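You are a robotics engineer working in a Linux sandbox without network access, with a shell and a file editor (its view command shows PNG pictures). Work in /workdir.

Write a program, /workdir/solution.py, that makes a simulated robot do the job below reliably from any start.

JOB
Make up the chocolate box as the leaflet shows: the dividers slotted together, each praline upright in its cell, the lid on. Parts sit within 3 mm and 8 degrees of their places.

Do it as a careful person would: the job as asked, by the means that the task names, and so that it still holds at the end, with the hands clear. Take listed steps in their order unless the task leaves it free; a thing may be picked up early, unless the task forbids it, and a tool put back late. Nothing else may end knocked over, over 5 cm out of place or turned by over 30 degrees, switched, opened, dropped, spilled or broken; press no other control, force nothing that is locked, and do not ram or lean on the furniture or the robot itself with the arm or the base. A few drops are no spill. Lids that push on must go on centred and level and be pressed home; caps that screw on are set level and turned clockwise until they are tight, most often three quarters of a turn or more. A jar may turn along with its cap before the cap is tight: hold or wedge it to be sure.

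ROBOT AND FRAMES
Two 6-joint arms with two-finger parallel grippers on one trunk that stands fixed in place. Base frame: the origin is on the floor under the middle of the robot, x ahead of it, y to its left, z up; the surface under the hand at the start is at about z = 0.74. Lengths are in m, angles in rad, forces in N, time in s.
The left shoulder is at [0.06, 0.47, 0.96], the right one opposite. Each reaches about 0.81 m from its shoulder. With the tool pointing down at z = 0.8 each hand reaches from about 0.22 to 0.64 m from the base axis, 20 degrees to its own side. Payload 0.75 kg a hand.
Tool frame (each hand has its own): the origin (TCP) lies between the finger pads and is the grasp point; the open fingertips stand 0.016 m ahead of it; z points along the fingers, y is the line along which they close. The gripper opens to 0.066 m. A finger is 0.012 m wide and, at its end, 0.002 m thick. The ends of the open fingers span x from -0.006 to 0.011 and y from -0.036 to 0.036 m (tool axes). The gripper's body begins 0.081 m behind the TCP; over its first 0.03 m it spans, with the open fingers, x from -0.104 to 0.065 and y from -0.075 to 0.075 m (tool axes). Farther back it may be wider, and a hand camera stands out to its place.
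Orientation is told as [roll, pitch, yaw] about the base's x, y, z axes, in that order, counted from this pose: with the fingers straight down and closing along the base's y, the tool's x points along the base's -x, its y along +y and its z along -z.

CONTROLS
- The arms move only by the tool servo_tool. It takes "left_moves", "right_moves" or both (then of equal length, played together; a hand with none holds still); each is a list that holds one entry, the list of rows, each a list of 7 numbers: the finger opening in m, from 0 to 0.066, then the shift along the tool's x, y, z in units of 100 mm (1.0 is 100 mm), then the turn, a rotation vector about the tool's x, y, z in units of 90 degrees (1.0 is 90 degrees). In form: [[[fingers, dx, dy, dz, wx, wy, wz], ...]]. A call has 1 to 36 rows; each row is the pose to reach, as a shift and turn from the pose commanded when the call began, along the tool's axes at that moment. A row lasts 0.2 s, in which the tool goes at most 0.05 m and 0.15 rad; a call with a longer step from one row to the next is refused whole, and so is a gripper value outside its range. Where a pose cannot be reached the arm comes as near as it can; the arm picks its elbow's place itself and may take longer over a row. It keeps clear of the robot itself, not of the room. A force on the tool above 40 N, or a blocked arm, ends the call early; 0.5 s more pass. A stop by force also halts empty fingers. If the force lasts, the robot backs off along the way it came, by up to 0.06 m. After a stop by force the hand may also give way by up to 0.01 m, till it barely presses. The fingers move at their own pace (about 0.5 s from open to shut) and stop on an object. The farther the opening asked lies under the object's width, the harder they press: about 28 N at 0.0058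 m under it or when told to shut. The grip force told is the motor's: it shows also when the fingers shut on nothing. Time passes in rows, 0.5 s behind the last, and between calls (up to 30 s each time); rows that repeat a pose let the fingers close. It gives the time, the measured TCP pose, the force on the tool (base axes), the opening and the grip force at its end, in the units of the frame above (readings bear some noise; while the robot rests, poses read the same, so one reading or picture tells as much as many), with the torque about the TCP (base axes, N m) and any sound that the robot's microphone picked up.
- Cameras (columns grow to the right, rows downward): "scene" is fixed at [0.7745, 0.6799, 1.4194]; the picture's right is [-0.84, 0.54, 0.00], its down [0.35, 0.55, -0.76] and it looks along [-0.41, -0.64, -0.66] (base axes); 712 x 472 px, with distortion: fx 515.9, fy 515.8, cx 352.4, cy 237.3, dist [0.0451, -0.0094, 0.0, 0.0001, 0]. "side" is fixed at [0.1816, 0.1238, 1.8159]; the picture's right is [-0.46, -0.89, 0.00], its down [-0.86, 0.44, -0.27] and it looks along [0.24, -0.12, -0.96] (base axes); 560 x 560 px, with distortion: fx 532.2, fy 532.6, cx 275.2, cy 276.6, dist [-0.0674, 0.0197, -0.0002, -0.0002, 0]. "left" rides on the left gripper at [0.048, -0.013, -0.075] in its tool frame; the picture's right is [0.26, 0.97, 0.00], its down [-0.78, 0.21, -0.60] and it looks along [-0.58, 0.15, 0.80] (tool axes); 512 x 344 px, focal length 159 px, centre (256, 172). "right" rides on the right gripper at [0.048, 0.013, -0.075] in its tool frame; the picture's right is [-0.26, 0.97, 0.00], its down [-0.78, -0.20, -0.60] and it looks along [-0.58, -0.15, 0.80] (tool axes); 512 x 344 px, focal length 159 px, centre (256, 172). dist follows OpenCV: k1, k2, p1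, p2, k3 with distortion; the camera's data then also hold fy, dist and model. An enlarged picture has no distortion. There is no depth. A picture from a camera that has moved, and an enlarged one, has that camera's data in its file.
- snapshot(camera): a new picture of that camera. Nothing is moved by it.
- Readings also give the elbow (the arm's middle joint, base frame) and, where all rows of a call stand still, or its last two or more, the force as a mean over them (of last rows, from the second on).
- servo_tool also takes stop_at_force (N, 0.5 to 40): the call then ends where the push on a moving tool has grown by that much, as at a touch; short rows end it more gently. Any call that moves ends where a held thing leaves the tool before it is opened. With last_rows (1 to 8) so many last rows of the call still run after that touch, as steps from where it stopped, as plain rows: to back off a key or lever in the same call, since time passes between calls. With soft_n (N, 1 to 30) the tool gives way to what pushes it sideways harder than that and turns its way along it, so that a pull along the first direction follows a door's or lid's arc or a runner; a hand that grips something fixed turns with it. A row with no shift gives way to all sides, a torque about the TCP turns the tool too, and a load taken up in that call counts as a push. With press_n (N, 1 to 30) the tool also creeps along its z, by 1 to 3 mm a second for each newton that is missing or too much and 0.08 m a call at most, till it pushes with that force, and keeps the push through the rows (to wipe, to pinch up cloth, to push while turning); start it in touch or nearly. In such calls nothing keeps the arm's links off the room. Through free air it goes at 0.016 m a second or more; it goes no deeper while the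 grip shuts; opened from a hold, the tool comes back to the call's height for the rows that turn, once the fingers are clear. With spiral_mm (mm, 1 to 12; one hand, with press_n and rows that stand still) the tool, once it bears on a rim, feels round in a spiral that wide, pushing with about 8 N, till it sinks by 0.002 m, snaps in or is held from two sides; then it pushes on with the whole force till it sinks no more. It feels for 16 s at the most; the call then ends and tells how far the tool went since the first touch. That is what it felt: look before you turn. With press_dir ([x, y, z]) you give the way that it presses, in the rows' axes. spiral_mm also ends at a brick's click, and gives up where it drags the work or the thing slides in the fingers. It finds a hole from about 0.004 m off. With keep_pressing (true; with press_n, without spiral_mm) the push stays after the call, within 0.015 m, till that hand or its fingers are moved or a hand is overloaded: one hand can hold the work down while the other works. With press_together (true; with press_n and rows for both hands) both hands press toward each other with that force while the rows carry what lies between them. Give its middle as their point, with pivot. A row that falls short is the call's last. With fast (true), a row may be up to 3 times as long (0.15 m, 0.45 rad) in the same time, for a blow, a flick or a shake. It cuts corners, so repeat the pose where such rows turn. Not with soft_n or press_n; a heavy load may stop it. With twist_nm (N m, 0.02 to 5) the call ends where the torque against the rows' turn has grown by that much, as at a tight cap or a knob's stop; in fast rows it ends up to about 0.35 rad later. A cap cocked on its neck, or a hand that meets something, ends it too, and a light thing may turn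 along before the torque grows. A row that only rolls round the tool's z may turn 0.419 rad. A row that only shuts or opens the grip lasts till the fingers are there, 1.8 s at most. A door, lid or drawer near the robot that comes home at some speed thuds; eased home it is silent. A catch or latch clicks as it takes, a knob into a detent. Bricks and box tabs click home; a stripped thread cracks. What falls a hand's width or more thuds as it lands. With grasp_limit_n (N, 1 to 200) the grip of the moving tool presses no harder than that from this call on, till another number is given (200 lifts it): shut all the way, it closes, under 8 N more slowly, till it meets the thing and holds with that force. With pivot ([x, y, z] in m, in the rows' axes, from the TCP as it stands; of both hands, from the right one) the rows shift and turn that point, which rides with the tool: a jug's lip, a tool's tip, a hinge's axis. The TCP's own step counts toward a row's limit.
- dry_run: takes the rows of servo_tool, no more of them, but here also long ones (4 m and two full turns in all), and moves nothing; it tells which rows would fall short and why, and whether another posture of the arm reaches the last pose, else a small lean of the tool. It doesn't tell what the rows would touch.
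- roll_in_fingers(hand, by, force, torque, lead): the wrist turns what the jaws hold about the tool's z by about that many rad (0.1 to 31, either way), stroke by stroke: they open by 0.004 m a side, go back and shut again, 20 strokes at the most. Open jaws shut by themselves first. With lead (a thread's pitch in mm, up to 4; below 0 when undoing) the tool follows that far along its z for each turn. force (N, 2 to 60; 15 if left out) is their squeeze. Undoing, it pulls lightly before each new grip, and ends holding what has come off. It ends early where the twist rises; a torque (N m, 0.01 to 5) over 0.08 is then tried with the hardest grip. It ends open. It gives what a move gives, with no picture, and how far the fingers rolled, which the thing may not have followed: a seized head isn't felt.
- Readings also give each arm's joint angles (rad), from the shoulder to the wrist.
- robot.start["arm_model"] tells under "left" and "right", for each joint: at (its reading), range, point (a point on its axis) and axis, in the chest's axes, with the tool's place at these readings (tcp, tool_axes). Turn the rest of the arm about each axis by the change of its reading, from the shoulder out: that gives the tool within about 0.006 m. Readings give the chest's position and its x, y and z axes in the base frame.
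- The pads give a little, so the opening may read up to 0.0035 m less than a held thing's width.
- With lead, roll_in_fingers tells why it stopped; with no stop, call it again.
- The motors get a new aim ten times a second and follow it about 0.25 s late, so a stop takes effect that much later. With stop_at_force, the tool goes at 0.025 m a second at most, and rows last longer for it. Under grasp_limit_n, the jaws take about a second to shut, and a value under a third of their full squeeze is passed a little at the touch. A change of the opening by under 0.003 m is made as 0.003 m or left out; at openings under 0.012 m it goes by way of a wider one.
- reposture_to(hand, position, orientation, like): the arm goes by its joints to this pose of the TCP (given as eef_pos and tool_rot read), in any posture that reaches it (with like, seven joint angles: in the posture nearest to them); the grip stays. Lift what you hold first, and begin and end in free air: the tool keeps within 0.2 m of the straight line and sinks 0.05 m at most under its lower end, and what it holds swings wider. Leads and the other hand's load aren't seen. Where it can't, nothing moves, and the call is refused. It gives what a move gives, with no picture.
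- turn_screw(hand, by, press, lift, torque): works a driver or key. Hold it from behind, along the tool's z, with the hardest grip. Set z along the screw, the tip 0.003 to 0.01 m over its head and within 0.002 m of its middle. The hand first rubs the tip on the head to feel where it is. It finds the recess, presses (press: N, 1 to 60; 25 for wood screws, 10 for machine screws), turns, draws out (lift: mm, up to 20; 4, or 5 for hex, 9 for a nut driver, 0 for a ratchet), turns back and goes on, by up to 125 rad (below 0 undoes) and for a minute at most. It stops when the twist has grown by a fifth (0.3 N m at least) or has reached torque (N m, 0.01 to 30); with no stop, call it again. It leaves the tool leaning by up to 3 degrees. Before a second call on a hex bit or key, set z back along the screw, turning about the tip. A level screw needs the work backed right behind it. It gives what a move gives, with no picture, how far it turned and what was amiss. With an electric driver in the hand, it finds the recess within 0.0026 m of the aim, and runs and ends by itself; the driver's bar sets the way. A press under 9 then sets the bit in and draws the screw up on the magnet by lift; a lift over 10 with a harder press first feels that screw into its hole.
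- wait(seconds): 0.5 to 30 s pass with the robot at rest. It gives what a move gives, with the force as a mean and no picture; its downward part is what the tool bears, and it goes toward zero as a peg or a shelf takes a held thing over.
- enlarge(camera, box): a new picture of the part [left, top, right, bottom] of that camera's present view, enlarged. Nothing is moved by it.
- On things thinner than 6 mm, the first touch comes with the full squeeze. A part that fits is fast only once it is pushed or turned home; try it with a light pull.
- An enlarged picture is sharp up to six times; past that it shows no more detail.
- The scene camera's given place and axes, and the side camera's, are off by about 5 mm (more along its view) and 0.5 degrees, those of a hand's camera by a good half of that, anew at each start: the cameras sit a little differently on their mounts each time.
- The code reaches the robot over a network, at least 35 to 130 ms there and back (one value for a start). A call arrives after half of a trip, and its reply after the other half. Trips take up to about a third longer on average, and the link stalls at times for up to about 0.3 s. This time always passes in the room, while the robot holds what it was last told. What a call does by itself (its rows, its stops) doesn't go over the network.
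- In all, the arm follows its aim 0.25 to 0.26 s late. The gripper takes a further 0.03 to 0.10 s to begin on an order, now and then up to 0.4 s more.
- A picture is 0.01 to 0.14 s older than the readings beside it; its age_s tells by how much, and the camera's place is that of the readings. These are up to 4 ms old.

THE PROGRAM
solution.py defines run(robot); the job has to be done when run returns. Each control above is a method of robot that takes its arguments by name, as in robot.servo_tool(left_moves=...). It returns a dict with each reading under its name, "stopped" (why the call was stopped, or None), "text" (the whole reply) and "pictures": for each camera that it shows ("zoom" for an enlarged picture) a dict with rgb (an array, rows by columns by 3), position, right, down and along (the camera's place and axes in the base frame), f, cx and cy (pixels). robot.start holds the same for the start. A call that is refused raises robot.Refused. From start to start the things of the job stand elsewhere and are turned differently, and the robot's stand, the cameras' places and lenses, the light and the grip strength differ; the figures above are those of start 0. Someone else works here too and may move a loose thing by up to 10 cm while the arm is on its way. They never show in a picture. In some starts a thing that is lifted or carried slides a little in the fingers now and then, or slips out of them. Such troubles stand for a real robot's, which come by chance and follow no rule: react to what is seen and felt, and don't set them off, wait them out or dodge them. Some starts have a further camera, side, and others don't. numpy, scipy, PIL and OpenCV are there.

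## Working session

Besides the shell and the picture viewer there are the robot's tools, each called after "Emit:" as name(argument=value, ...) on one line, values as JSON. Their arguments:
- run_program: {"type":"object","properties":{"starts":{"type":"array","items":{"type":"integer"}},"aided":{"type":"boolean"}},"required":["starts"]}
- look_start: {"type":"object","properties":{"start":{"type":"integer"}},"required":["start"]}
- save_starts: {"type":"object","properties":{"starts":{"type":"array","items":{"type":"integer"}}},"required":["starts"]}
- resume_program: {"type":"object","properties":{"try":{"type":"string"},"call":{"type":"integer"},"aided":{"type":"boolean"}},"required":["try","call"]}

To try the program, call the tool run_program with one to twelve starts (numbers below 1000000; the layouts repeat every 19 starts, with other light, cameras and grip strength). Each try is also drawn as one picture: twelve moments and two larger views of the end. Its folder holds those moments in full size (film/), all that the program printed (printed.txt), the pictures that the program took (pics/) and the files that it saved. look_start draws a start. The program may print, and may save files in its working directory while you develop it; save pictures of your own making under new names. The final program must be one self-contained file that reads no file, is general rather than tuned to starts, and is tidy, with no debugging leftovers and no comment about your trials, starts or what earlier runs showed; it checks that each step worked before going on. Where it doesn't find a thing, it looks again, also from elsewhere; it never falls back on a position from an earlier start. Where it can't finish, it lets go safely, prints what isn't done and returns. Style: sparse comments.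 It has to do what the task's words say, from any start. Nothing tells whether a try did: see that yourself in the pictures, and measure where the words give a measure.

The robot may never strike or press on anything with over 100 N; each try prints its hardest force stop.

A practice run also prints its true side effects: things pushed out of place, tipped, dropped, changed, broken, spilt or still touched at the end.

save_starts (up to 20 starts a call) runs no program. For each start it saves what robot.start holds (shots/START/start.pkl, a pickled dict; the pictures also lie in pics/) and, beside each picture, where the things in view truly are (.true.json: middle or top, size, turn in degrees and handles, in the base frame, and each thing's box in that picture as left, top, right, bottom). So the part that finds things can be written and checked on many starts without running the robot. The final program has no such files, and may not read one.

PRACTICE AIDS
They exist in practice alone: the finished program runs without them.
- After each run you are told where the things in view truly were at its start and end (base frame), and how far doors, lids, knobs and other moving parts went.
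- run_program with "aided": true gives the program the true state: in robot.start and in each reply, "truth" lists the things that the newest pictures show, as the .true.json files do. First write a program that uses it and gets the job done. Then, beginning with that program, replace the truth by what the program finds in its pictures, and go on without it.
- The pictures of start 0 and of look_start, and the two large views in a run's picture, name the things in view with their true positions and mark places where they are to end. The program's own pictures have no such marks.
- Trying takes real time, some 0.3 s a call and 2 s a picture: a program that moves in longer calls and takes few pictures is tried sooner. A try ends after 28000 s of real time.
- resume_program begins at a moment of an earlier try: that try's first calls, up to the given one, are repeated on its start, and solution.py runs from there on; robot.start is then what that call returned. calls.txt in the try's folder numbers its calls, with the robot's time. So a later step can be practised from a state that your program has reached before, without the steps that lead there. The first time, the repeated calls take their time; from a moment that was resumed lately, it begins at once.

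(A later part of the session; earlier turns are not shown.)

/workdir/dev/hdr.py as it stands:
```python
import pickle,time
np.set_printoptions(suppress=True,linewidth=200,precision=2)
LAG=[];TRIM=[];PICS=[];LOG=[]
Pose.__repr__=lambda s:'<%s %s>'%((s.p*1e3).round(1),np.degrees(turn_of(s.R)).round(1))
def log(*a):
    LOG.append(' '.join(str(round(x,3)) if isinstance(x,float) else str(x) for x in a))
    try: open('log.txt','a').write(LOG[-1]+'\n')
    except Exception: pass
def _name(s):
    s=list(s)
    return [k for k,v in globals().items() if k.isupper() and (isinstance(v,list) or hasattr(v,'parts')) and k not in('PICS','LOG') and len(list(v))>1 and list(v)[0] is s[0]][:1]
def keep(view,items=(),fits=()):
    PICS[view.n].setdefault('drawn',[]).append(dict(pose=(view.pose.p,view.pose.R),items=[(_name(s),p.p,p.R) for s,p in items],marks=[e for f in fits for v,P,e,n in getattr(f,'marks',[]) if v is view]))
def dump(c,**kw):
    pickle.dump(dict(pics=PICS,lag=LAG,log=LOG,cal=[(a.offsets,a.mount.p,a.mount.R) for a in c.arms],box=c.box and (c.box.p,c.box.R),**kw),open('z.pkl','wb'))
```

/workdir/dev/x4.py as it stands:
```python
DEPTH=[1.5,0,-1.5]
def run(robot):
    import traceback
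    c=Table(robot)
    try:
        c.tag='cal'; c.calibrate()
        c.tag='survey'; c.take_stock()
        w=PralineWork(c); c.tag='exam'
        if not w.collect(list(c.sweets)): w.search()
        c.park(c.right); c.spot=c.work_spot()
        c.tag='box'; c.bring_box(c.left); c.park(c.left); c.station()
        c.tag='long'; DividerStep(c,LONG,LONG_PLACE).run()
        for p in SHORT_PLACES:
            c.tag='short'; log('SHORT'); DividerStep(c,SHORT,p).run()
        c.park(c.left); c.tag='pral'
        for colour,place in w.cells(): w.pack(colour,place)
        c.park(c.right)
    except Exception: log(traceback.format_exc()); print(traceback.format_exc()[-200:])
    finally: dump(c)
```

View /workdir/v/a.png

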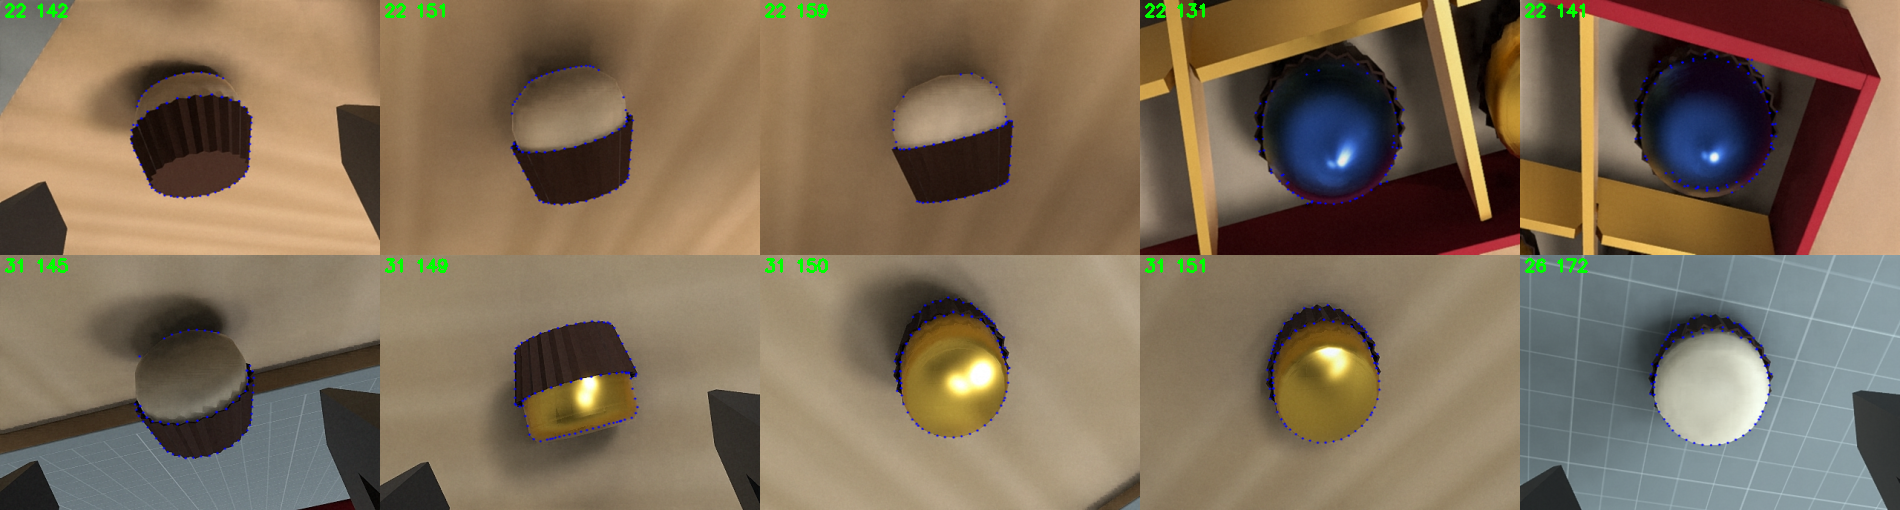

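```bash
cd /workdir && wc -l src/*.py dev/hdr.py dev/x4.py && cat src/10_geom.py src/30_shapes.py src/40_arm.py
```

```text
   84 src/10_geom.py
  205 src/20_vision.py
   89 src/30_shapes.py
  209 src/40_arm.py
  145 src/50_find.py
   83 src/55_pralines_seen.py
  179 src/60_cell.py
  226 src/70_table.py
  207 src/75_dividers.py
  266 src/80_pralines.py
   15 dev/hdr.py
   19 dev/x4.py
 1727 total
"""Makes up the chocolate box: dividers, pralines, lid."""
import cv2
import numpy as np
from scipy.optimize import least_squares
from scipy.spatial import ConvexHull
from scipy.spatial.transform import Rotation

MM = 1e-3
DEG = np.pi / 180
UP = np.array([0.0, 0.0, 1.0])


class Trouble(Exception):
    """A step did not work out."""


# ---------------------------------------------------------------- geometry

def turn(vector):
    return cv2.Rodrigues(np.array(vector, float))[0]


def turn_of(R):
    return Rotation.from_matrix(R).as_rotvec()


def about_z(angle):
    return turn([0, 0, angle])


def wrap(angle, period=2 * np.pi):
    return (angle + period / 2) % period - period / 2


def norm(v):
    return float(np.linalg.norm(v))


def heading(v):
    return float(np.arctan2(v[1], v[0]))


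def pointing_down(yaw, lean=0.0):
    """Tool axes that face along yaw, with the fingers leaning forward by lean."""
    return about_z(yaw) @ turn([0, -lean, 0]) @ np.diag([-1.0, 1.0, -1.0])


class Pose:
    def __init__(self, p=(0, 0, 0), R=np.eye(3)):
        self.p, self.R = np.array(p, float), np.array(R, float)

    def __matmul__(self, other):
        if isinstance(other, Pose):
            return Pose(self.p + self.R @ other.p, self.R @ other.R)
        return np.asarray(other, float) @ self.R.T + self.p

    def __add__(self, shift):
        return Pose(self.p + shift, self.R)

    @property
    def inv(self):
        return Pose(-self.R.T @ self.p, self.R.T)

    @property
    def yaw(self):
        return heading(self.R[:, 0])

    @property
    def tilt(self):
        return float(np.arccos(np.clip(self.R[2, 2], -1, 1)))

    @property
    def vector(self):
        return np.r_[self.p, turn_of(self.R)]


def moved(vector):
    return Pose(vector[:3], turn(vector[3:]))


def flat(x, y, z, yaw):
    return Pose([x, y, z], about_z(yaw))


# ---------------------------------------------------------------- the things (mm; origin in the middle of the underside)

TABLE = 0.74
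BOARD = TABLE + 6 * MM
FLOOR = 3.2 * MM
RIM = 30 * MM
DIVIDER_HEIGHT = 21 * MM
LID_HEIGHT = 14 * MM


def cuboid(xs, ys, zs):
    return [(x, y, z) for x in xs for y in ys for z in zs]


def plate(outline):
    return Part([(x, y, z) for x, z in outline for y in (-1, 1)], GOLD)


def top_edge(x0, x1):
    return Part(cuboid((x0, x1), (-1, 1), (21, 21.02)), SHINE)


def tooth(x0, x1, bevel0, bevel1):
    return [plate([(x0, 10.5), (x0, 18), (x0 + bevel0, 21), (x1 - bevel1, 21), (x1, 18), (x1, 10.5)]),
            top_edge(x0 + bevel0, x1 - bevel1)]


class Divider:
    """A kind of divider: its solids, its holder's, where it is pinched (mm) and how far askew it enters the box."""

    def __init__(self, parts, length, holder, along, depth, skew):
        self.parts, self.length, self.along, self.depth, self.skew = parts, length, along * MM, depth * MM, skew * DEG
        self.holder = [Part(cuboid((-holder, holder), (1.4 * s, 9.4 * s), (0, 6)), OTHER) for s in (-1, 1)]

    def __iter__(self):
        return iter(self.parts)


BOX = ([Part(cuboid((-81.5, 81.5), (39 * s, 41.5 * s), (0, 30)), RED) for s in (-1, 1)]
       + [Part(cuboid((79 * s, 81.5 * s), (-39, 39), (0, 30)), RED) for s in (-1, 1)]
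       + [Part(cuboid((-79, 79), (-39, 39), (0, 4.4)), OTHER)])
LONG = Divider([plate([(-78.5, 0), (78.5, 0), (78.5, 10.5), (-78.5, 10.5)])] + tooth(-78.5, -41.35, 0, 1.35)
               + tooth(-38.65, -1.35, 1.35, 1.35) + tooth(1.35, 38.65, 1.35, 1.35) + tooth(41.35, 78.5, 1.35, 0),
               length=157, holder=47, along=-20, depth=9, skew=15)
SHORT = Divider([plate([(-38.5, 10.5), (38.5, 10.5), (38.5, 21), (-38.5, 21)]), top_edge(-38.5, 38.5)]
                + [plate([(38.5 * s, 0), (2.7 * s, 0), (1.35 * s, 3), (1.35 * s, 10.5), (38.5 * s, 10.5)]) for s in (-1, 1)],
                length=77, holder=24, along=12, depth=7, skew=20)
LID = ([Part(cuboid((-84, 84), (-44, 44), (0, 14)), RED),
        Part(cuboid((-80.3, 80.3), (-40.3, 40.3), (14, 14.05)), OTHER),
        Part(cuboid((-84.3, 84.3), (-9, 9), (0.2, 14.3)), GOLD)]
       + [Part(cuboid((3 * s,), (-9, 9), (14, 25)) + cuboid((22 * s, 39 * s), (-9, 9), (14, 38)), GOLD) for s in (-1, 1)])


def lathe(profile, stuff):
    angles = np.arange(18) * 20 * DEG
    return Part([(r * np.cos(a), r * np.sin(a), z) for r, z in profile for a in angles], stuff)


# A praline's origin is the middle of its cup's rim.
CUP_HEIGHT = 11 * MM
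DOMES = {RED: [(11.9, 0), (11.7, 3.5), (10.3, 7), (7, 9.1), (2, 9.8)],
         GOLD: [(12.2, 0), (12.1, 6.5), (11.1, 8.9), (8.5, 10)],
         BLUE: [(12.2, 0), (11.5, 2.9), (9, 6.9), (5.4, 9.8), (1.3, 11.3)],
         WHITE: [(12.3, 0), (12.1, 4.6), (10.9, 7.4), (7.5, 9), (3, 9.3)]}
PRALINE = {colour: [lathe([(10.7, -10.7), (13.3, 0)], CUP), lathe(dome, colour)] for colour, dome in DOMES.items()}


def fingertips(gap):
    return [Part([(x, s * (gap * 500 + y), z) for x, y, z in cuboid((-2.5, 7.6), (0, 1.45), (16,))
                  + [(-11.4, 2.1, -14), (14.8, 2.1, -14), (-11.4, 14.7, -14), (13.5, 14.7, -14)]], DARK) for s in (-1, 1)]


def finger_hulls(gap):
    """Corner lists (m, tool axes) that enclose the fingers."""
    hulls = (cuboid((-3.3, 8.4), (-0.5, 2.2), (16.7,)) + cuboid((-19, 21), (3.5, 26), (-40,)),
             cuboid((-19, 20), (4, 24), (-36,)) + cuboid((-23, 29), (4.5, 27), (-47, -58)) + cuboid((-23, 26), (4.5, 30), (-81,)))
    return [(np.array(hull) * MM + [0, gap / 2, 0]) * [1, s, 1] for hull in hulls for s in (-1, 1)]


HAND_HULLS = [np.array(cuboid((-104, 70), (-78, 78), (-62, -125))) * MM, np.array(cuboid((-70, 50), (-45, 45), (-125, -240))) * MM]
HAND_POINTS = np.array(cuboid(range(-104, 70, 13), range(-78, 79, 13), (-81,)) + cuboid((30, 50, 70), range(-39, 40, 13), (-64,))) * MM


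def finger_points(gap):
    """Points on the fingers' outer edges (m, tool axes)."""
    return np.array([(x, s * (gap * 500 + y), 16 - h) for h in np.r_[0:20:0.5, 20:60:4] for s in (-1, 1)
                     for x in (-2.5 - 0.3 * h, 2.5, 7.6 + 0.24 * h) for y in (0, 1.45 + 0.44 * h)]) * MM


# ---------------------------------------------------------------- arms

JOINTS = [0, 1, 3, 4, 5, 6]
WIDE = 0.066
WRIST = np.array([0, 0, -0.2])


class Chain:
    """Kinematics of one arm."""

    def __init__(self, start, side):
        model = start["arm_model"][side]
        chest = Pose(start["chest position"], Rotation.from_matrix(np.array(start["chest axes"]).T).as_matrix())
        self.rest, self.limits = np.array(model["at"])[JOINTS], np.array(model["range"])[JOINTS]
        self.points = chest @ np.array(model["point"])[JOINTS]
        axes = np.array(model["axis"])[JOINTS] @ chest.R.T
        self.axes = axes / np.linalg.norm(axes, axis=1, keepdims=True)
        self.tool = chest @ Pose(model["tcp"], Rotation.from_matrix(np.array(model["tool_axes"]).T).as_matrix())
        self.shoulder = self.points[1]

    def frames(self, q):
        frames = [Pose()]
        for axis, point, angle in zip(self.axes, self.points, q - self.rest):
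            R = turn(axis * angle)
            frames.append(frames[-1] @ Pose(point - R @ point, R))
        return frames

    def pose(self, q):
        return self.frames(q)[-1] @ self.tool

    def joints(self, goal, seed=None):
        if seed is None:
            swing, way = heading(goal @ WRIST - self.shoulder), self.axes[0, 2]
            q = np.array([way * swing, 0.5, 1.3, 0, 1.3, wrap(way * (swing + np.pi / 2 - heading(goal.R[:, 1])))])
        else:
            q = np.array(seed)
        for _ in range(40):
            frames = self.frames(q)
            pose = frames[-1] @ self.tool
            miss = np.r_[goal.p - pose.p, turn_of(goal.R @ pose.R.T)]
            if np.abs(miss).max() < 1e-6:
                if seed is None:
                    q[5] = wrap(q[5])
                return q
            axes = np.array([f.R @ axis for f, axis in zip(frames, self.axes)])
            points = np.array([f @ point for f, point in zip(frames, self.points)])
            slopes = np.c_[np.cross(axes, pose.p - points), axes].T
            change = np.linalg.solve(slopes.T @ slopes + 1e-6 * np.eye(6), slopes.T @ miss)
            q += change * min(1, 0.4 / np.abs(change).max())
        return None


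class Arm:
    """Moves by true poses: offsets hold the calibration; the aim leads each joint by its sag and friction."""

    def __init__(self, robot, side):
        self.robot, self.side, self.chain = robot, side, Chain(robot.start, side)
        self.outward = np.sign(self.chain.shoulder[1])
        self.offsets, self.way, self.learned = np.zeros(6), np.zeros(6), np.zeros((2, 6))
        self.opening = WIDE
        self.read(robot.start)
        self.aim = self.q + self.lead(self.q, self.way)
        self.given_mount = self.mount = self.chain.pose(self.q).inv @ View(robot.start["pictures"][side]).pose
        self.lens = View(robot.start["pictures"][side])

    def read(self, reply):
        R = Rotation.from_euler("xyz", reply[self.side + "_tool_rot"]).as_matrix() @ pointing_down(0)
        self.q = np.array(reply[self.side + "_joint angles"])[JOINTS]
        exact = self.chain.joints(Pose(reply[self.side + "_eef_pos"], R), self.q)
        self.q = self.q if exact is None else exact
        self.gap = reply[self.side + "_finger_gap"]
        self.force = np.array(reply[self.side + "_wrist_force"])
        self.reply = reply

    @property
    def pose(self):
        return self.chain.pose(self.q + self.offsets)

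    @property
    def camera(self):
        return self.pose @ self.mount

    def lead(self, q, way):
        out = norm((self.chain.pose(q) @ WRIST - self.chain.shoulder)[:2]) - 0.4
        sag = np.array([0, -0.8 - 3.3 * out, -0.48, 0, 0, 0])
        friction = np.array([0.1, 0.75 + 1.5 * out, 0.32, 0.2, 0.27, 0.22])
        return (sag + way * friction) * DEG + ((1 - way) * self.learned[0] + (1 + way) * self.learned[1]) / 2

    def bearing(self, point):
        return heading(point - self.chain.shoulder)

    def stretch(self, pose):
        return norm(pose @ WRIST - self.chain.shoulder)

    def can(self, pose, most=0.58):
        if self.stretch(pose) > most:
            return False
        q = self.chain.joints(pose)
        return q is not None and bool(((q > self.chain.limits[:, 0] + 0.12) & (q < self.chain.limits[:, 1] - 0.12)).all())

    def hulls(self):
        pose, frames = self.pose, self.chain.frames(self.q + self.offsets)
        cube = np.array(cuboid(*[(-0.045, 0.045)] * 3))
        forearm = np.vstack([frames[3] @ self.chain.points[2] + cube, pose @ WRIST + cube])
        return [pose @ hull for hull in finger_hulls(self.gap) + HAND_HULLS] + [forearm]

    def send(self, aims, **options):
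        """Plays joint aims as rows; tells whether the call ran to its end."""
        while aims:
            origin, rows = self.chain.pose(self.aim).inv, []
            for aim in aims[:36]:
                step = (origin @ self.chain.pose(aim)).vector
                rows.append([float(v) for v in (self.opening, *step[:3] * 10, *step[3:] * 2 / np.pi)])
            self.read(self.robot.servo_tool(**{self.side + "_moves": [rows]}, **options))
            if self.reply["stopped"]:
                log('STOP',self.side,self.reply["stopped"],self.force)  #DBG
                self.way = np.zeros(6)
                self.aim = self.q + self.lead(self.q, self.way)
                return False
            self.aim, aims = aims[:36][-1], aims[36:]
        return True

    def learn(self, before):
        lag = self.aim - self.q - self.lead(self.q, self.way)
        for row, way in zip(self.learned, (-1, 1)):
            row += 0.3 * np.clip(lag, -0.6 * DEG, 0.6 * DEG) * (self.way == way) * ((self.q - before) * way > 0.25 * DEG)

    def follow(self, path, learn=True, **options):
        """Leads the joints along these true angles."""
        aims, aim, at, before = [], self.aim, self.q.copy(), self.q
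        for q in path:
            q = q - self.offsets
            go = np.abs(q - at) > 0.1 * DEG
            self.way, at = np.where(go, np.sign(q - at), self.way), np.where(go, q, at)
            last, aim = aim, np.where(go, q + self.lead(q, self.way), aim)
            count = self.rows_between(last, aim, 0.048, 0.145)
            aims += [last + (aim - last) * k / count for k in range(1, count + 1)]
        done = self.send(aims, **options)
        if done and learn:
            self.learn(before)
        return done

    def rows_between(self, a, b, shift, angle):
        for count in range(1, 200):
            poses = [self.chain.pose(a + (b - a) * k / count) for k in range(count + 1)]
            steps = np.array([(p.inv @ q).vector for p, q in zip(poses, poses[1:])])
            over = max(np.linalg.norm(steps[:, :3], axis=1).max() / shift, np.linalg.norm(steps[:, 3:], axis=1).max() / angle)
            if over <= 1:
                break
        return count

    def line(self, *goals, step=0.02, **options):
        path, q, at = [], self.q + self.offsets, self.pose
        for goal in goals:
            spin = turn_of(goal.R @ at.R.T)
            count = int(max(norm(goal.p - at.p) / step, norm(spin) / min(0.12, 12 * step))) + 1
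            for k in np.arange(1, count + 1) / count:
                q = self.chain.joints(Pose(at.p + (goal.p - at.p) * k, turn(spin * k) @ at.R), q)
                if q is None:
                    raise Trouble("a place is out of reach")
                path.append(q)
            at = goal
        return self.follow(path, **options)

    def slopes(self, point):
        """How each joint moves a point of the tool outward, sideways and up, and how it turns the tool about z."""
        frames = self.chain.frames(self.q + self.offsets)
        axes = np.array([f.R @ axis for f, axis in zip(frames, self.chain.axes)])
        pivots = np.array([f @ pivot for f, pivot in zip(frames, self.chain.points)])
        R = about_z(self.bearing(self.pose.p))
        return np.c_[np.cross(axes, self.pose @ point - pivots) @ R, axes[:, 2]].T, R

    def trim(self, goal, point=(0, 0, 0), within=(0.6, 0.6, 1.2), tries=16):
        """Brings a point of the tool within so many mm (outward, sideways, up) of its goal.

        The joints stick and slip by about a millimetre, so it tries repeatedly and with as few as will do."""
        within, extra = np.r_[np.array(within) * MM, 0.7 * DEG], np.zeros(6)
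        for attempt in range(tries + 1):
            slopes, R = self.slopes(point)
            miss = np.r_[(goal @ point - self.pose @ point) @ R, turn_of(goal.R @ self.pose.R.T)[2]]
            good = (np.abs(miss) < within * max(1, 2 * attempt / tries)).all()
            if good or attempt == tries:
                log('     trim',attempt,good,(miss/[MM,MM,MM,DEG]).round(1))  #DBG
                return good
            change = np.zeros(6)
            for axis, joint in ((3, 5), (2, 1), (0, 4), (1, 0)):
                if abs(miss[axis]) > 0.9 * within[axis]:
                    change[joint] = np.clip(miss[axis] / slopes[axis, joint], -1.5 * DEG, 1.5 * DEG)
                    miss -= slopes[:, joint] * change[joint]
            before, self.way = self.q, np.sign(change)
            extra *= np.sign(extra) == self.way
            if not self.send([self.q + 0.8 * change + extra + self.lead(self.q, self.way)]):
                return False
            self.learn(before)
            stuck = (self.q - before) * self.way < 0.35 * np.abs(change)
            extra = stuck * np.clip(extra + self.way * np.array([0.07, 0.14, 0, 0, 0.13, 0.15]) * DEG, -0.6 * DEG, 0.6 * DEG)

    def swing(self, goal, step=0.035, **options):
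        a, b = self.q + self.offsets, self.chain.joints(goal)
        if b is None:
            raise Trouble("a place is out of reach")
        count = self.rows_between(a, b, step, 4 * step)
        return self.follow([a + (b - a) * k / count for k in range(1, count + 1)], **options)

    def grip(self, opening, **options):
        self.opening = opening
        self.send([self.aim], **options)
```

```bash
cd /workdir && cat src/20_vision.py src/60_cell.py
```

```text
# ---------------------------------------------------------------- pictures and model fitting

RED, GOLD, BLUE, WHITE, DARK, SHINE, MAT, CUP, OTHER = range(1, 10)


def ramp(x, low, high):
    return np.clip((x - low) / (high - low), 0, 1)


def likeness(rgb, stuff):
    """Grows the more a colour looks like this stuff; only differences count for SHINE, WHITE and DARK."""
    log = np.log(rgb + 12.0)
    red, yellow = log[..., 0] - log[..., 1], log[..., 1] - log[..., 2]
    if stuff == RED:
        return ramp(red, 0.35, 0.8)
    if stuff == GOLD:
        return ramp(yellow, 0.3, 0.6) * ramp(red, 0.85, 0.6)
    if stuff == SHINE:
        return likeness(rgb, GOLD) + 1.5 * log[..., 1]
    if stuff == BLUE:
        return ramp(yellow, -0.15, -0.45)
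    if stuff == MAT:
        return ramp(red + 0.5 * yellow, 0.14, 0.02) * ramp(rgb.max(-1), 45, 70)
    if stuff == CUP:
        brown = np.maximum(ramp(red - 0.8 * yellow, 0.02, 0.14), ramp(rgb.max(-1), 32, 20))
        return brown * ramp(red, 0.85, 0.6) * ramp(yellow, -0.2, -0.08) * ramp(rgb.max(-1), 125, 95)
    if stuff == WHITE:
        return 1.5 * log.min(-1)
    return -1.2 * log.max(-1)


class View:
    def __init__(self, picture):
        self.rgb = picture["rgb"].astype(np.float32)
        axes = np.array([picture["right"], picture["down"], picture["along"]]).T
        self.pose = Pose(picture["position"], Rotation.from_matrix(axes).as_matrix())
        self.f = picture["f"]
        self.centre = np.array([picture["cx"], picture["cy"]]) - 0.5
        self.dist = picture.get("dist", (0, 0))
        self.size = np.array(self.rgb.shape[1::-1])
        self.hidden = np.zeros(self.rgb.shape[:2], np.uint8)

    def depth(self, points):
        return (np.asarray(points) - self.pose.p) @ self.pose.R[:, 2]

    def project(self, points):
        q = self.pose.inv @ points
        x = q[..., :2] / np.maximum(q[..., 2:], 2 * MM)
        if self.dist[0]:
            r = np.minimum((x * x).sum(-1, keepdims=True), 1.5)
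            x = x * (1 + self.dist[0] * r + self.dist[1] * r * r)
        return x * self.f + self.centre

    def rays(self, pixels):
        x = (np.asarray(pixels) - self.centre) / self.f
        return np.concatenate([x, np.ones_like(x[..., :1])], -1) @ self.pose.R.T

    def colours(self, pixels):
        u = np.asarray(pixels, np.float32)
        return cv2.remap(self.rgb, u[..., 0], u[..., 1], cv2.INTER_LINEAR, borderMode=cv2.BORDER_REPLICATE)

    def shows(self, pixels, margin=2):
        inside = (pixels >= margin).all(-1) & (pixels <= self.size - 1 - margin).all(-1)
        u = np.clip(np.round(pixels), 0, self.size - 1).astype(int)
        return inside & (self.hidden[u[..., 1], u[..., 0]] == 0)

    def paint(self, mask, points, value=1):
        outline = cv2.convexHull(np.round(np.clip(self.project(points), -2e4, 2e4) * 8).astype(np.int32))
        cv2.fillConvexPoly(mask, outline, value, cv2.LINE_8, 3)


class Part:
    """A convex solid of one stuff, from its corners in mm."""

    def __init__(self, corners, stuff):
        hull = ConvexHull(np.array(corners, float) * MM)
        self.stuff, self.corners = stuff, hull.points[hull.vertices]
        _, first, face = np.unique(hull.equations.round(6) + 0.0, axis=0, return_index=True, return_inverse=True)
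        face = face.ravel()
        self.planes = hull.equations[first]
        edges = [(np.delete(hull.simplices[i], k), face[i], face[j])
                 for i, row in enumerate(hull.neighbors) for k, j in enumerate(row) if face[i] < face[j]]
        self.edges = hull.points[np.array([e[0] for e in edges])]
        self.sides = np.array([e[1:] for e in edges])

    def outline(self, eye, step):
        """Points on the edges that bound the solid as seen from eye, and their directions."""
        front = self.planes[:, :3] @ eye + self.planes[:, 3] > 0
        edges = self.edges[front[self.sides[:, 0]] != front[self.sides[:, 1]]]
        along = edges[:, 1] - edges[:, 0]
        length = np.linalg.norm(along, axis=1)
        count = np.maximum(np.where(length > 1.5 * MM, 2, 1), np.round(length / step)).astype(int)
        which = np.repeat(np.arange(len(edges)), count)
        share = (np.arange(len(which)) - (np.cumsum(count) - count)[which] + 0.5) / count[which]
        return edges[which, 0] + along[which] * share[:, None], (along / length[:, None])[which]

    def hit(self, eye, rays):
        speed = rays @ self.planes[:, :3].T
        t = -(self.planes[:, :3] @ eye + self.planes[:, 3]) / np.where(speed == 0, 1e-12, speed)
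        enter, leave = np.where(speed < 0, t, -np.inf).max(1), np.where(speed < 0, np.inf, t).min(1)
        return np.where((enter < leave) & (enter > 0), enter, np.inf)


def cast(bodies, eye, rays):
    depth, stuff = np.full(len(rays), np.inf), np.zeros(len(rays), int)
    for shape, pose in bodies:
        local_eye, local_rays = pose.inv @ eye, rays @ pose.R
        for part in shape:
            t = part.hit(local_eye, local_rays)
            stuff[t < depth] = part.stuff
            depth = np.minimum(depth, t)
    return depth, stuff


def contour(view, shape, pose, stuff, step, others=()):
    """Visible border of a stuff: model points, pixels, outward normals, depths."""
    found = [part.outline(pose.inv @ view.pose.p, step) for part in shape if stuff != SHINE or part.stuff == SHINE]
    points, along = np.vstack([f[0] for f in found]), np.vstack([f[1] for f in found])
    pixels, depth = view.project(pose @ points), view.depth(pose @ points)
    tangent = view.project(pose @ (points + along * 1e-4)) - pixels
    length = np.linalg.norm(tangent, axis=1)
    keep = (depth > 0.02) & (length * depth > 0.1e-4 * view.f) & view.shows(pixels, 3)
    points, pixels, depth = points[keep], pixels[keep], depth[keep]
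    normal = tangent[keep][:, ::-1] * [-1, 1] / length[keep, None]
    aside = normal * (3e-5 * view.f / depth)[:, None]
    bodies = [(shape, pose), *others]
    (t0, s0), (t1, s1) = (cast(bodies, view.pose.p, view.rays(pixels + k * aside)) for k in (-1, 1))
    if stuff == GOLD:
        s0, s1 = np.where(s0 == SHINE, GOLD, s0), np.where(s1 == SHINE, GOLD, s1)
    keep = ((s0 == stuff) != (s1 == stuff)) & (np.minimum(t0, t1) > depth - 1.2 * MM)
    normal = np.where((s0 == stuff)[:, None], normal, -normal)
    return points[keep], pixels[keep], normal[keep], depth[keep]


def find_edges(view, pixels, normal, stuff, reach):
    """Where, along each normal and within reach pixels, the stuff ends."""
    m = 4
    x = np.arange(-2 * int(reach + 4), 2 * int(reach + 4) + 1) * 0.5
    line = pixels[:, None] + x[None, :, None] * normal[:, None]
    tangent = (normal[:, ::-1] * [-1, 1])[:, None]
    rgb = sum(view.colours(line + k * tangent) for k in (-1, 0, 1)) / 3
    like = likeness(rgb, stuff)

    def at(values, k):
        return values[:, m + 1 + k:len(x) - m - 1 + k]

    drop = np.minimum(np.maximum(at(like, -m), at(like, -2)) - at(like, m), 1)
    slope = np.linalg.norm(at(rgb, 1) - at(rgb, -1), axis=-1)
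    score = np.where(drop > 0.3, drop * np.sqrt(slope), 0) * np.exp(-0.5 * (at(x[None], 0) / reach) ** 2)
    best = score.argmax(1) + m + 1
    window = rgb[np.arange(len(rgb))[:, None], best[:, None] + np.arange(-m - 1, m + 2)]
    rise = (window * (window[:, -2] - window[:, 1])[:, None]).sum(-1)
    rise = rise[:, 2:] - rise[:, :-2]
    rise = np.maximum(rise - 0.35 * rise.max(1, keepdims=True), 0)
    offset = x[best] + (rise * np.arange(-m, m + 1) * 0.5).sum(1) / (rise.sum(1) + 1e-6)
    edge = pixels + offset[:, None] * normal
    return edge, (score.max(1) > 0.8) & view.shows(edge + 2 * normal) & view.shows(edge - 2 * normal)


class Fit:
    """Pose of a shape that best explains its borders in the views.

    sigma: how far (m, rad, in the shape's axes) it may lie from the guess; reach: search widths in mm."""

    def __init__(self, views, shape, guess, stuffs, sigma, reach=(4, 2, 1), step=2 * MM, others=()):
        self.pose, self.share, self.count, self.info = guess, 0.0, 0, np.zeros((6, 6))
        stiff = 1 / np.array(sigma) ** 2
        for width in reach:
            self.marks, expected = [], 0
            for view in views:
                for stuff in stuffs:
                    points, pixels, normal, depth = contour(view, shape, self.pose, stuff, step, others)
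                    if len(points):
                        wide = max(2.0, width * MM * view.f / np.median(depth))
                        edge, ok = find_edges(view, pixels, normal, stuff, wide)
                        self.marks.append((view, points[ok], edge[ok], normal[ok]))
                        expected += len(points)
            if sum(len(mark[1]) for mark in self.marks) < 8:
                return
            for k in range(7):
                slopes, miss, noise = self.misses()
                scale = np.maximum(1.5 * noise, 0.6 * width * MM * 0.7 ** k)
                weight = 0.25 / (noise * (1 + (miss / scale) ** 2)) ** 2
                self.info = slopes.T @ (slopes * weight[:, None])
                pull = slopes.T @ (weight * miss) + stiff * (self.pose.inv @ guess).vector
                self.pose = self.pose @ moved(np.linalg.solve(self.info + np.diag(stiff), pull))
        self.count = int((np.abs(miss) < 3 * noise).sum())
        self.share = self.count / expected

    @staticmethod
    def best(views, shape, guesses, *args, **options):
        return max((Fit(views, shape, guess, *args, **options) for guess in guesses), key=lambda fit: fit.count)

    def misses(self):
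        slopes, miss, noise = [], [], []
        for view, points, edge, normal in self.marks:
            q = view.pose.inv @ (self.pose @ points)
            pixel = q[:, 2] / view.f
            out = np.c_[normal, -(normal * q[:, :2]).sum(1) / q[:, 2]] @ view.pose.R.T @ self.pose.R
            slopes.append(np.c_[out, np.cross(points, out)])
            miss.append(((edge - view.project(self.pose @ points)) * normal).sum(1) * pixel)
            noise.append(np.hypot(0.3 * pixel, 0.12 * MM))
        return np.vstack(slopes), np.concatenate(miss), np.concatenate(noise)


# ---------------------------------------------------------------- the robot at its table

HIGH = 0.87
CALIBRATION_VIEWS = [(0, 0, 0, 0.27), (0.5, 0, 0.8, 0.2), (0.5, 0.25, -1.0, 0.28), (0, 0.1, -1.5, 0.25),
                     (-0.5, 0, -0.8, 0.2), (-0.5, 0.25, 1.0, 0.28), (0, 0.1, 1.5, 0.2), (0, 0.35, 0, 0.22)]


def lowest(pose):
    return min((pose @ hull)[:, 2].min() for hull in HAND_HULLS + finger_hulls(WIDE))


def corners(shape, pose):
    return pose @ np.vstack([part.corners for part in shape])


def level(pose, z):
    return flat(*pose.p[:2], z, pose.yaw)


def turned_like(pose, model):
    """The one of a symmetric thing's two poses that lies nearer to the model's."""
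    return pose if pose.R[:, 0] @ model.R[:, 0] >= 0 else pose @ flat(0, 0, 0, np.pi)


class Cell:
    def __init__(self, robot):
        self.robot = robot
        self.left, self.right = self.arms = [Arm(robot, side) for side in ("left", "right")]
        self.fixed_cameras = [name for name in ("scene", "side") if name in robot.start["pictures"]]
        self.box = None

    def view_of(self, picture, arm=None):
        view = View(picture)
        if arm:
            view.q = arm.chain.joints(view.pose @ arm.given_mount.inv, arm.q)
            view.pose = arm.chain.pose(view.q + arm.offsets) @ arm.mount
        self.mask(view, arm)
        PICS.append(dict(picture,rgb=cv2.imencode('.png',picture['rgb'],[16,6])[1],pose=(view.pose.p,view.pose.R),hidden=cv2.imencode('.png',view.hidden)[1],tag=(getattr(self,'tag',''),arm and arm.side),arms=[(a.pose.p,a.pose.R,a.gap) for a in self.arms])); view.n=len(PICS)-1  #DBG
        return view

    def mask(self, view, arm):
        view.hidden[:] = 0
        for each in self.arms:
            hulls = [view.pose @ arm.mount.inv @ hull for hull in finger_hulls(arm.gap)] if each is arm else each.hulls()
            for hull in hulls:
                if view.depth(hull).min() > (-1 if each is arm else 0):
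                    view.paint(view.hidden, hull)

    def look(self, arm):
        return self.view_of(self.robot.snapshot(camera=arm.side)["pictures"][arm.side], arm)

    def look_fixed(self):
        return [self.view_of(self.robot.snapshot(camera=name)["pictures"][name]) for name in self.fixed_cameras]

    def zoom(self, arm, points, margin=8 * MM):
        lens = arm.lens
        lens.pose = arm.camera
        depth = np.maximum(lens.depth(points), 0.04)[:, None]
        pixels, spare = lens.project(points), margin * lens.f / depth
        low, high = np.clip((pixels - spare).min(0), 0, lens.size), np.clip((pixels + spare).max(0), 0, lens.size)
        half = lens.size / 2 * np.clip(((high - low) / lens.size).max(), 1 / 6, 1)
        middle = np.clip((low + high) / 2, half, lens.size - half)
        box = [int(round(v)) for v in (*(middle - half), *(middle + half))]
        return self.view_of(self.robot.enlarge(camera=arm.side, box=box)["pictures"]["zoom"], arm)

    def viewpoint(self, arm, target, distance, side=0.0, slant=0.0, roll=0.0, ahead=0.15):
        """A pose from which the hand's camera sees the target, slanted further as the reach demands."""
        spot = arm.mount.p + distance * np.array([-np.sin(ahead), 0, np.cos(ahead)])
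        extra = None
        for least in np.arange(0, 1.2, 0.05):
            R = about_z(arm.bearing(target) + side) @ turn([0, -least - (extra or 0), 0]) @ pointing_down(roll)
            pose = Pose(target - R @ spot, R)
            if arm.can(pose, 0.57):
                if extra is None and slant:
                    extra = slant - 0.05
                    continue
                return pose if lowest(pose) > TABLE + 0.065 else None
        return None

    def travel(self, arm, goal, **options):
        """Up, across and down, clear of everything on the table."""
        reach = 0.015 if min(lowest(goal), lowest(arm.pose)) < TABLE + 0.055 else 0.1
        if norm((goal.p - arm.pose.p)[:2]) < reach and norm(turn_of(goal.R @ arm.pose.R.T)) < 0.15:
            return arm.line(goal, **options)
        self.rise(arm)
        arm.swing(goal + UP * max(0, HIGH - 0.05 - lowest(goal)))
        if lowest(goal) < HIGH - 0.05:
            arm.line(goal, **options)

    def rise(self, arm):
        missing = HIGH - 0.05 - lowest(arm.pose)
        if missing > 5 * MM:
            arm.line(arm.pose + UP * missing)

    def park(self, arm):
        self.travel(arm, Pose(arm.chain.shoulder + [0.25, 0, 0.02], pointing_down(0)))

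    def calibrate(self):
        """Finds the box, and from several views of it the joints' offsets and the cameras' mounts."""
        for arm in self.arms:
            self.park(arm)
        candidates = box_candidates(self.look_fixed())
        for attempt in range(6):
            if not candidates:
                candidates = box_candidates(self.survey())
            if candidates:
                self.box, sightings = candidates.pop(0), []
                if all(self.calibrate_arm(arm, sightings) for arm in self.arms):
                    return
                candidates = [] if len(sightings) > 2 else candidates
        raise Trouble("the box is not found")

    def calibrate_arm(self, arm, sightings):
        tips, before = [], len(sightings)
        for number, (side, slant, roll, distance) in enumerate(CALIBRATION_VIEWS):
            pose = self.viewpoint(arm, self.box.p + UP * RIM / 2, distance, side, slant, roll)
            if pose is None:
                continue
            self.travel(arm, pose)
            if len(tips) < 3:
                tips.append(self.zoom(arm, corners(fingertips(arm.gap), arm.pose + arm.pose.R[:, 2] * 0.008), 0))
                self.find_fingertips(arm, tips)
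            view = self.look(arm)
            guesses = [self.box] if len(sightings) > before else [c for c in box_candidates([view]) if norm(c.p - self.box.p) < 0.13]
            fits = [Fit([view], BOX, turned_like(guess, self.box), [RED], FREE, (20, 12, 6, 3), 4 * MM) for guess in guesses]
            fit = max(fits, key=lambda f: f.share, default=None)
            log('cal',arm.side,number,view.n,fit and (fit.pose,round(fit.share,2)))  #DBG
            if fit and fit.share > 0.5:
                view = self.zoom(arm, corners(BOX, fit.pose))
                fit = Fit([view], BOX, fit.pose, [RED], FREE, (4, 2, 1))
                log('   ',view.n,fit.pose,round(fit.share,2),fit.count)  #DBG
                if fit.share > 0.7 and fit.count > 150:
                    spread = np.linalg.inv(fit.info + 1e-3 * np.eye(6)) + np.diag([0.4 * MM] * 3 + [0.08 * DEG] * 3) ** 2
                    sightings.append((arm, view.q, view.pose.inv @ fit.pose, np.linalg.cholesky(np.linalg.inv(spread)).T))
                    misfit = self.adjust(sightings)
                    log('    misfit',misfit.round(1))  #DBG
            if number >= 2 and len(sightings) == before:
                break
        self.park(arm)
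        return len(sightings) - before >= 5 and (misfit[before:] < 2.5).sum() >= 5

    def find_fingertips(self, arm, views):
        for view in views:
            view.pose = arm.given_mount
            view.hidden[:] = 1
            for s in (-1, 1):
                view.paint(view.hidden, np.array(cuboid((-14, 18), (s * (arm.gap * 500 - 8), s * (arm.gap * 500 + 12)), (3, 24))) * MM, 0)
        fit = Fit(views, fingertips(arm.gap), Pose(), [DARK], [4 * MM] * 3 + [1e-4] * 3, (5, 3, 1.5, 1), 0.7 * MM)
        log('tips',fit.pose,round(fit.share,2))  #DBG
        arm.mount_guess = (fit.pose.inv @ arm.given_mount, 0.4 * MM) if fit.share > 0.6 else (arm.given_mount, 3 * MM)

    def adjust(self, sightings):
        arms = [arm for arm in self.arms if any(s[0] is arm for s in sightings)]
        scale = np.concatenate([[3 * DEG] * 6 + [arm.mount_guess[1]] * 3 + [0.3 * DEG] * 3 for arm in arms] + [[0.1, 0.1, 0.5]])
        guess = self.box

        def misses(x):
            values = x * scale
            for arm, own in zip(arms, values[:-3].reshape(-1, 12)):
                arm.offsets, arm.mount = own[:6], moved(own[6:]) @ arm.mount_guess[0]
            self.box = flat(*(guess.p[:2] + values[-3:-1]), TABLE, guess.yaw + values[-1])
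            return np.concatenate([weight @ ((arm.chain.pose(q + arm.offsets) @ arm.mount @ seen).inv @ self.box).vector
                                   for arm, q, seen, weight in sightings] + [x])

        x = least_squares(misses, np.zeros(len(scale)), loss="soft_l1", f_scale=2, diff_step=None, ftol=1e-4).x
        return np.sqrt((misses(x)[:-len(x)].reshape(-1, 6) ** 2).mean(1))

    def survey(self, arms=None):
        views = []
        for arm in arms or self.arms:
            for x, y in ((0.3, 0.52), (0.5, 0.52), (0.54, 0.28), (0.4, 0.36), (0.26, 0.33), (0.27, 0.17), (0.34, 0.04), (0.52, 0.05)):
                pose = self.viewpoint(arm, np.array([x, y * arm.outward, TABLE]), 0.3)
                if pose:
                    self.travel(arm, pose)
                    views.append(self.look(arm))
            self.park(arm)
        return views
```

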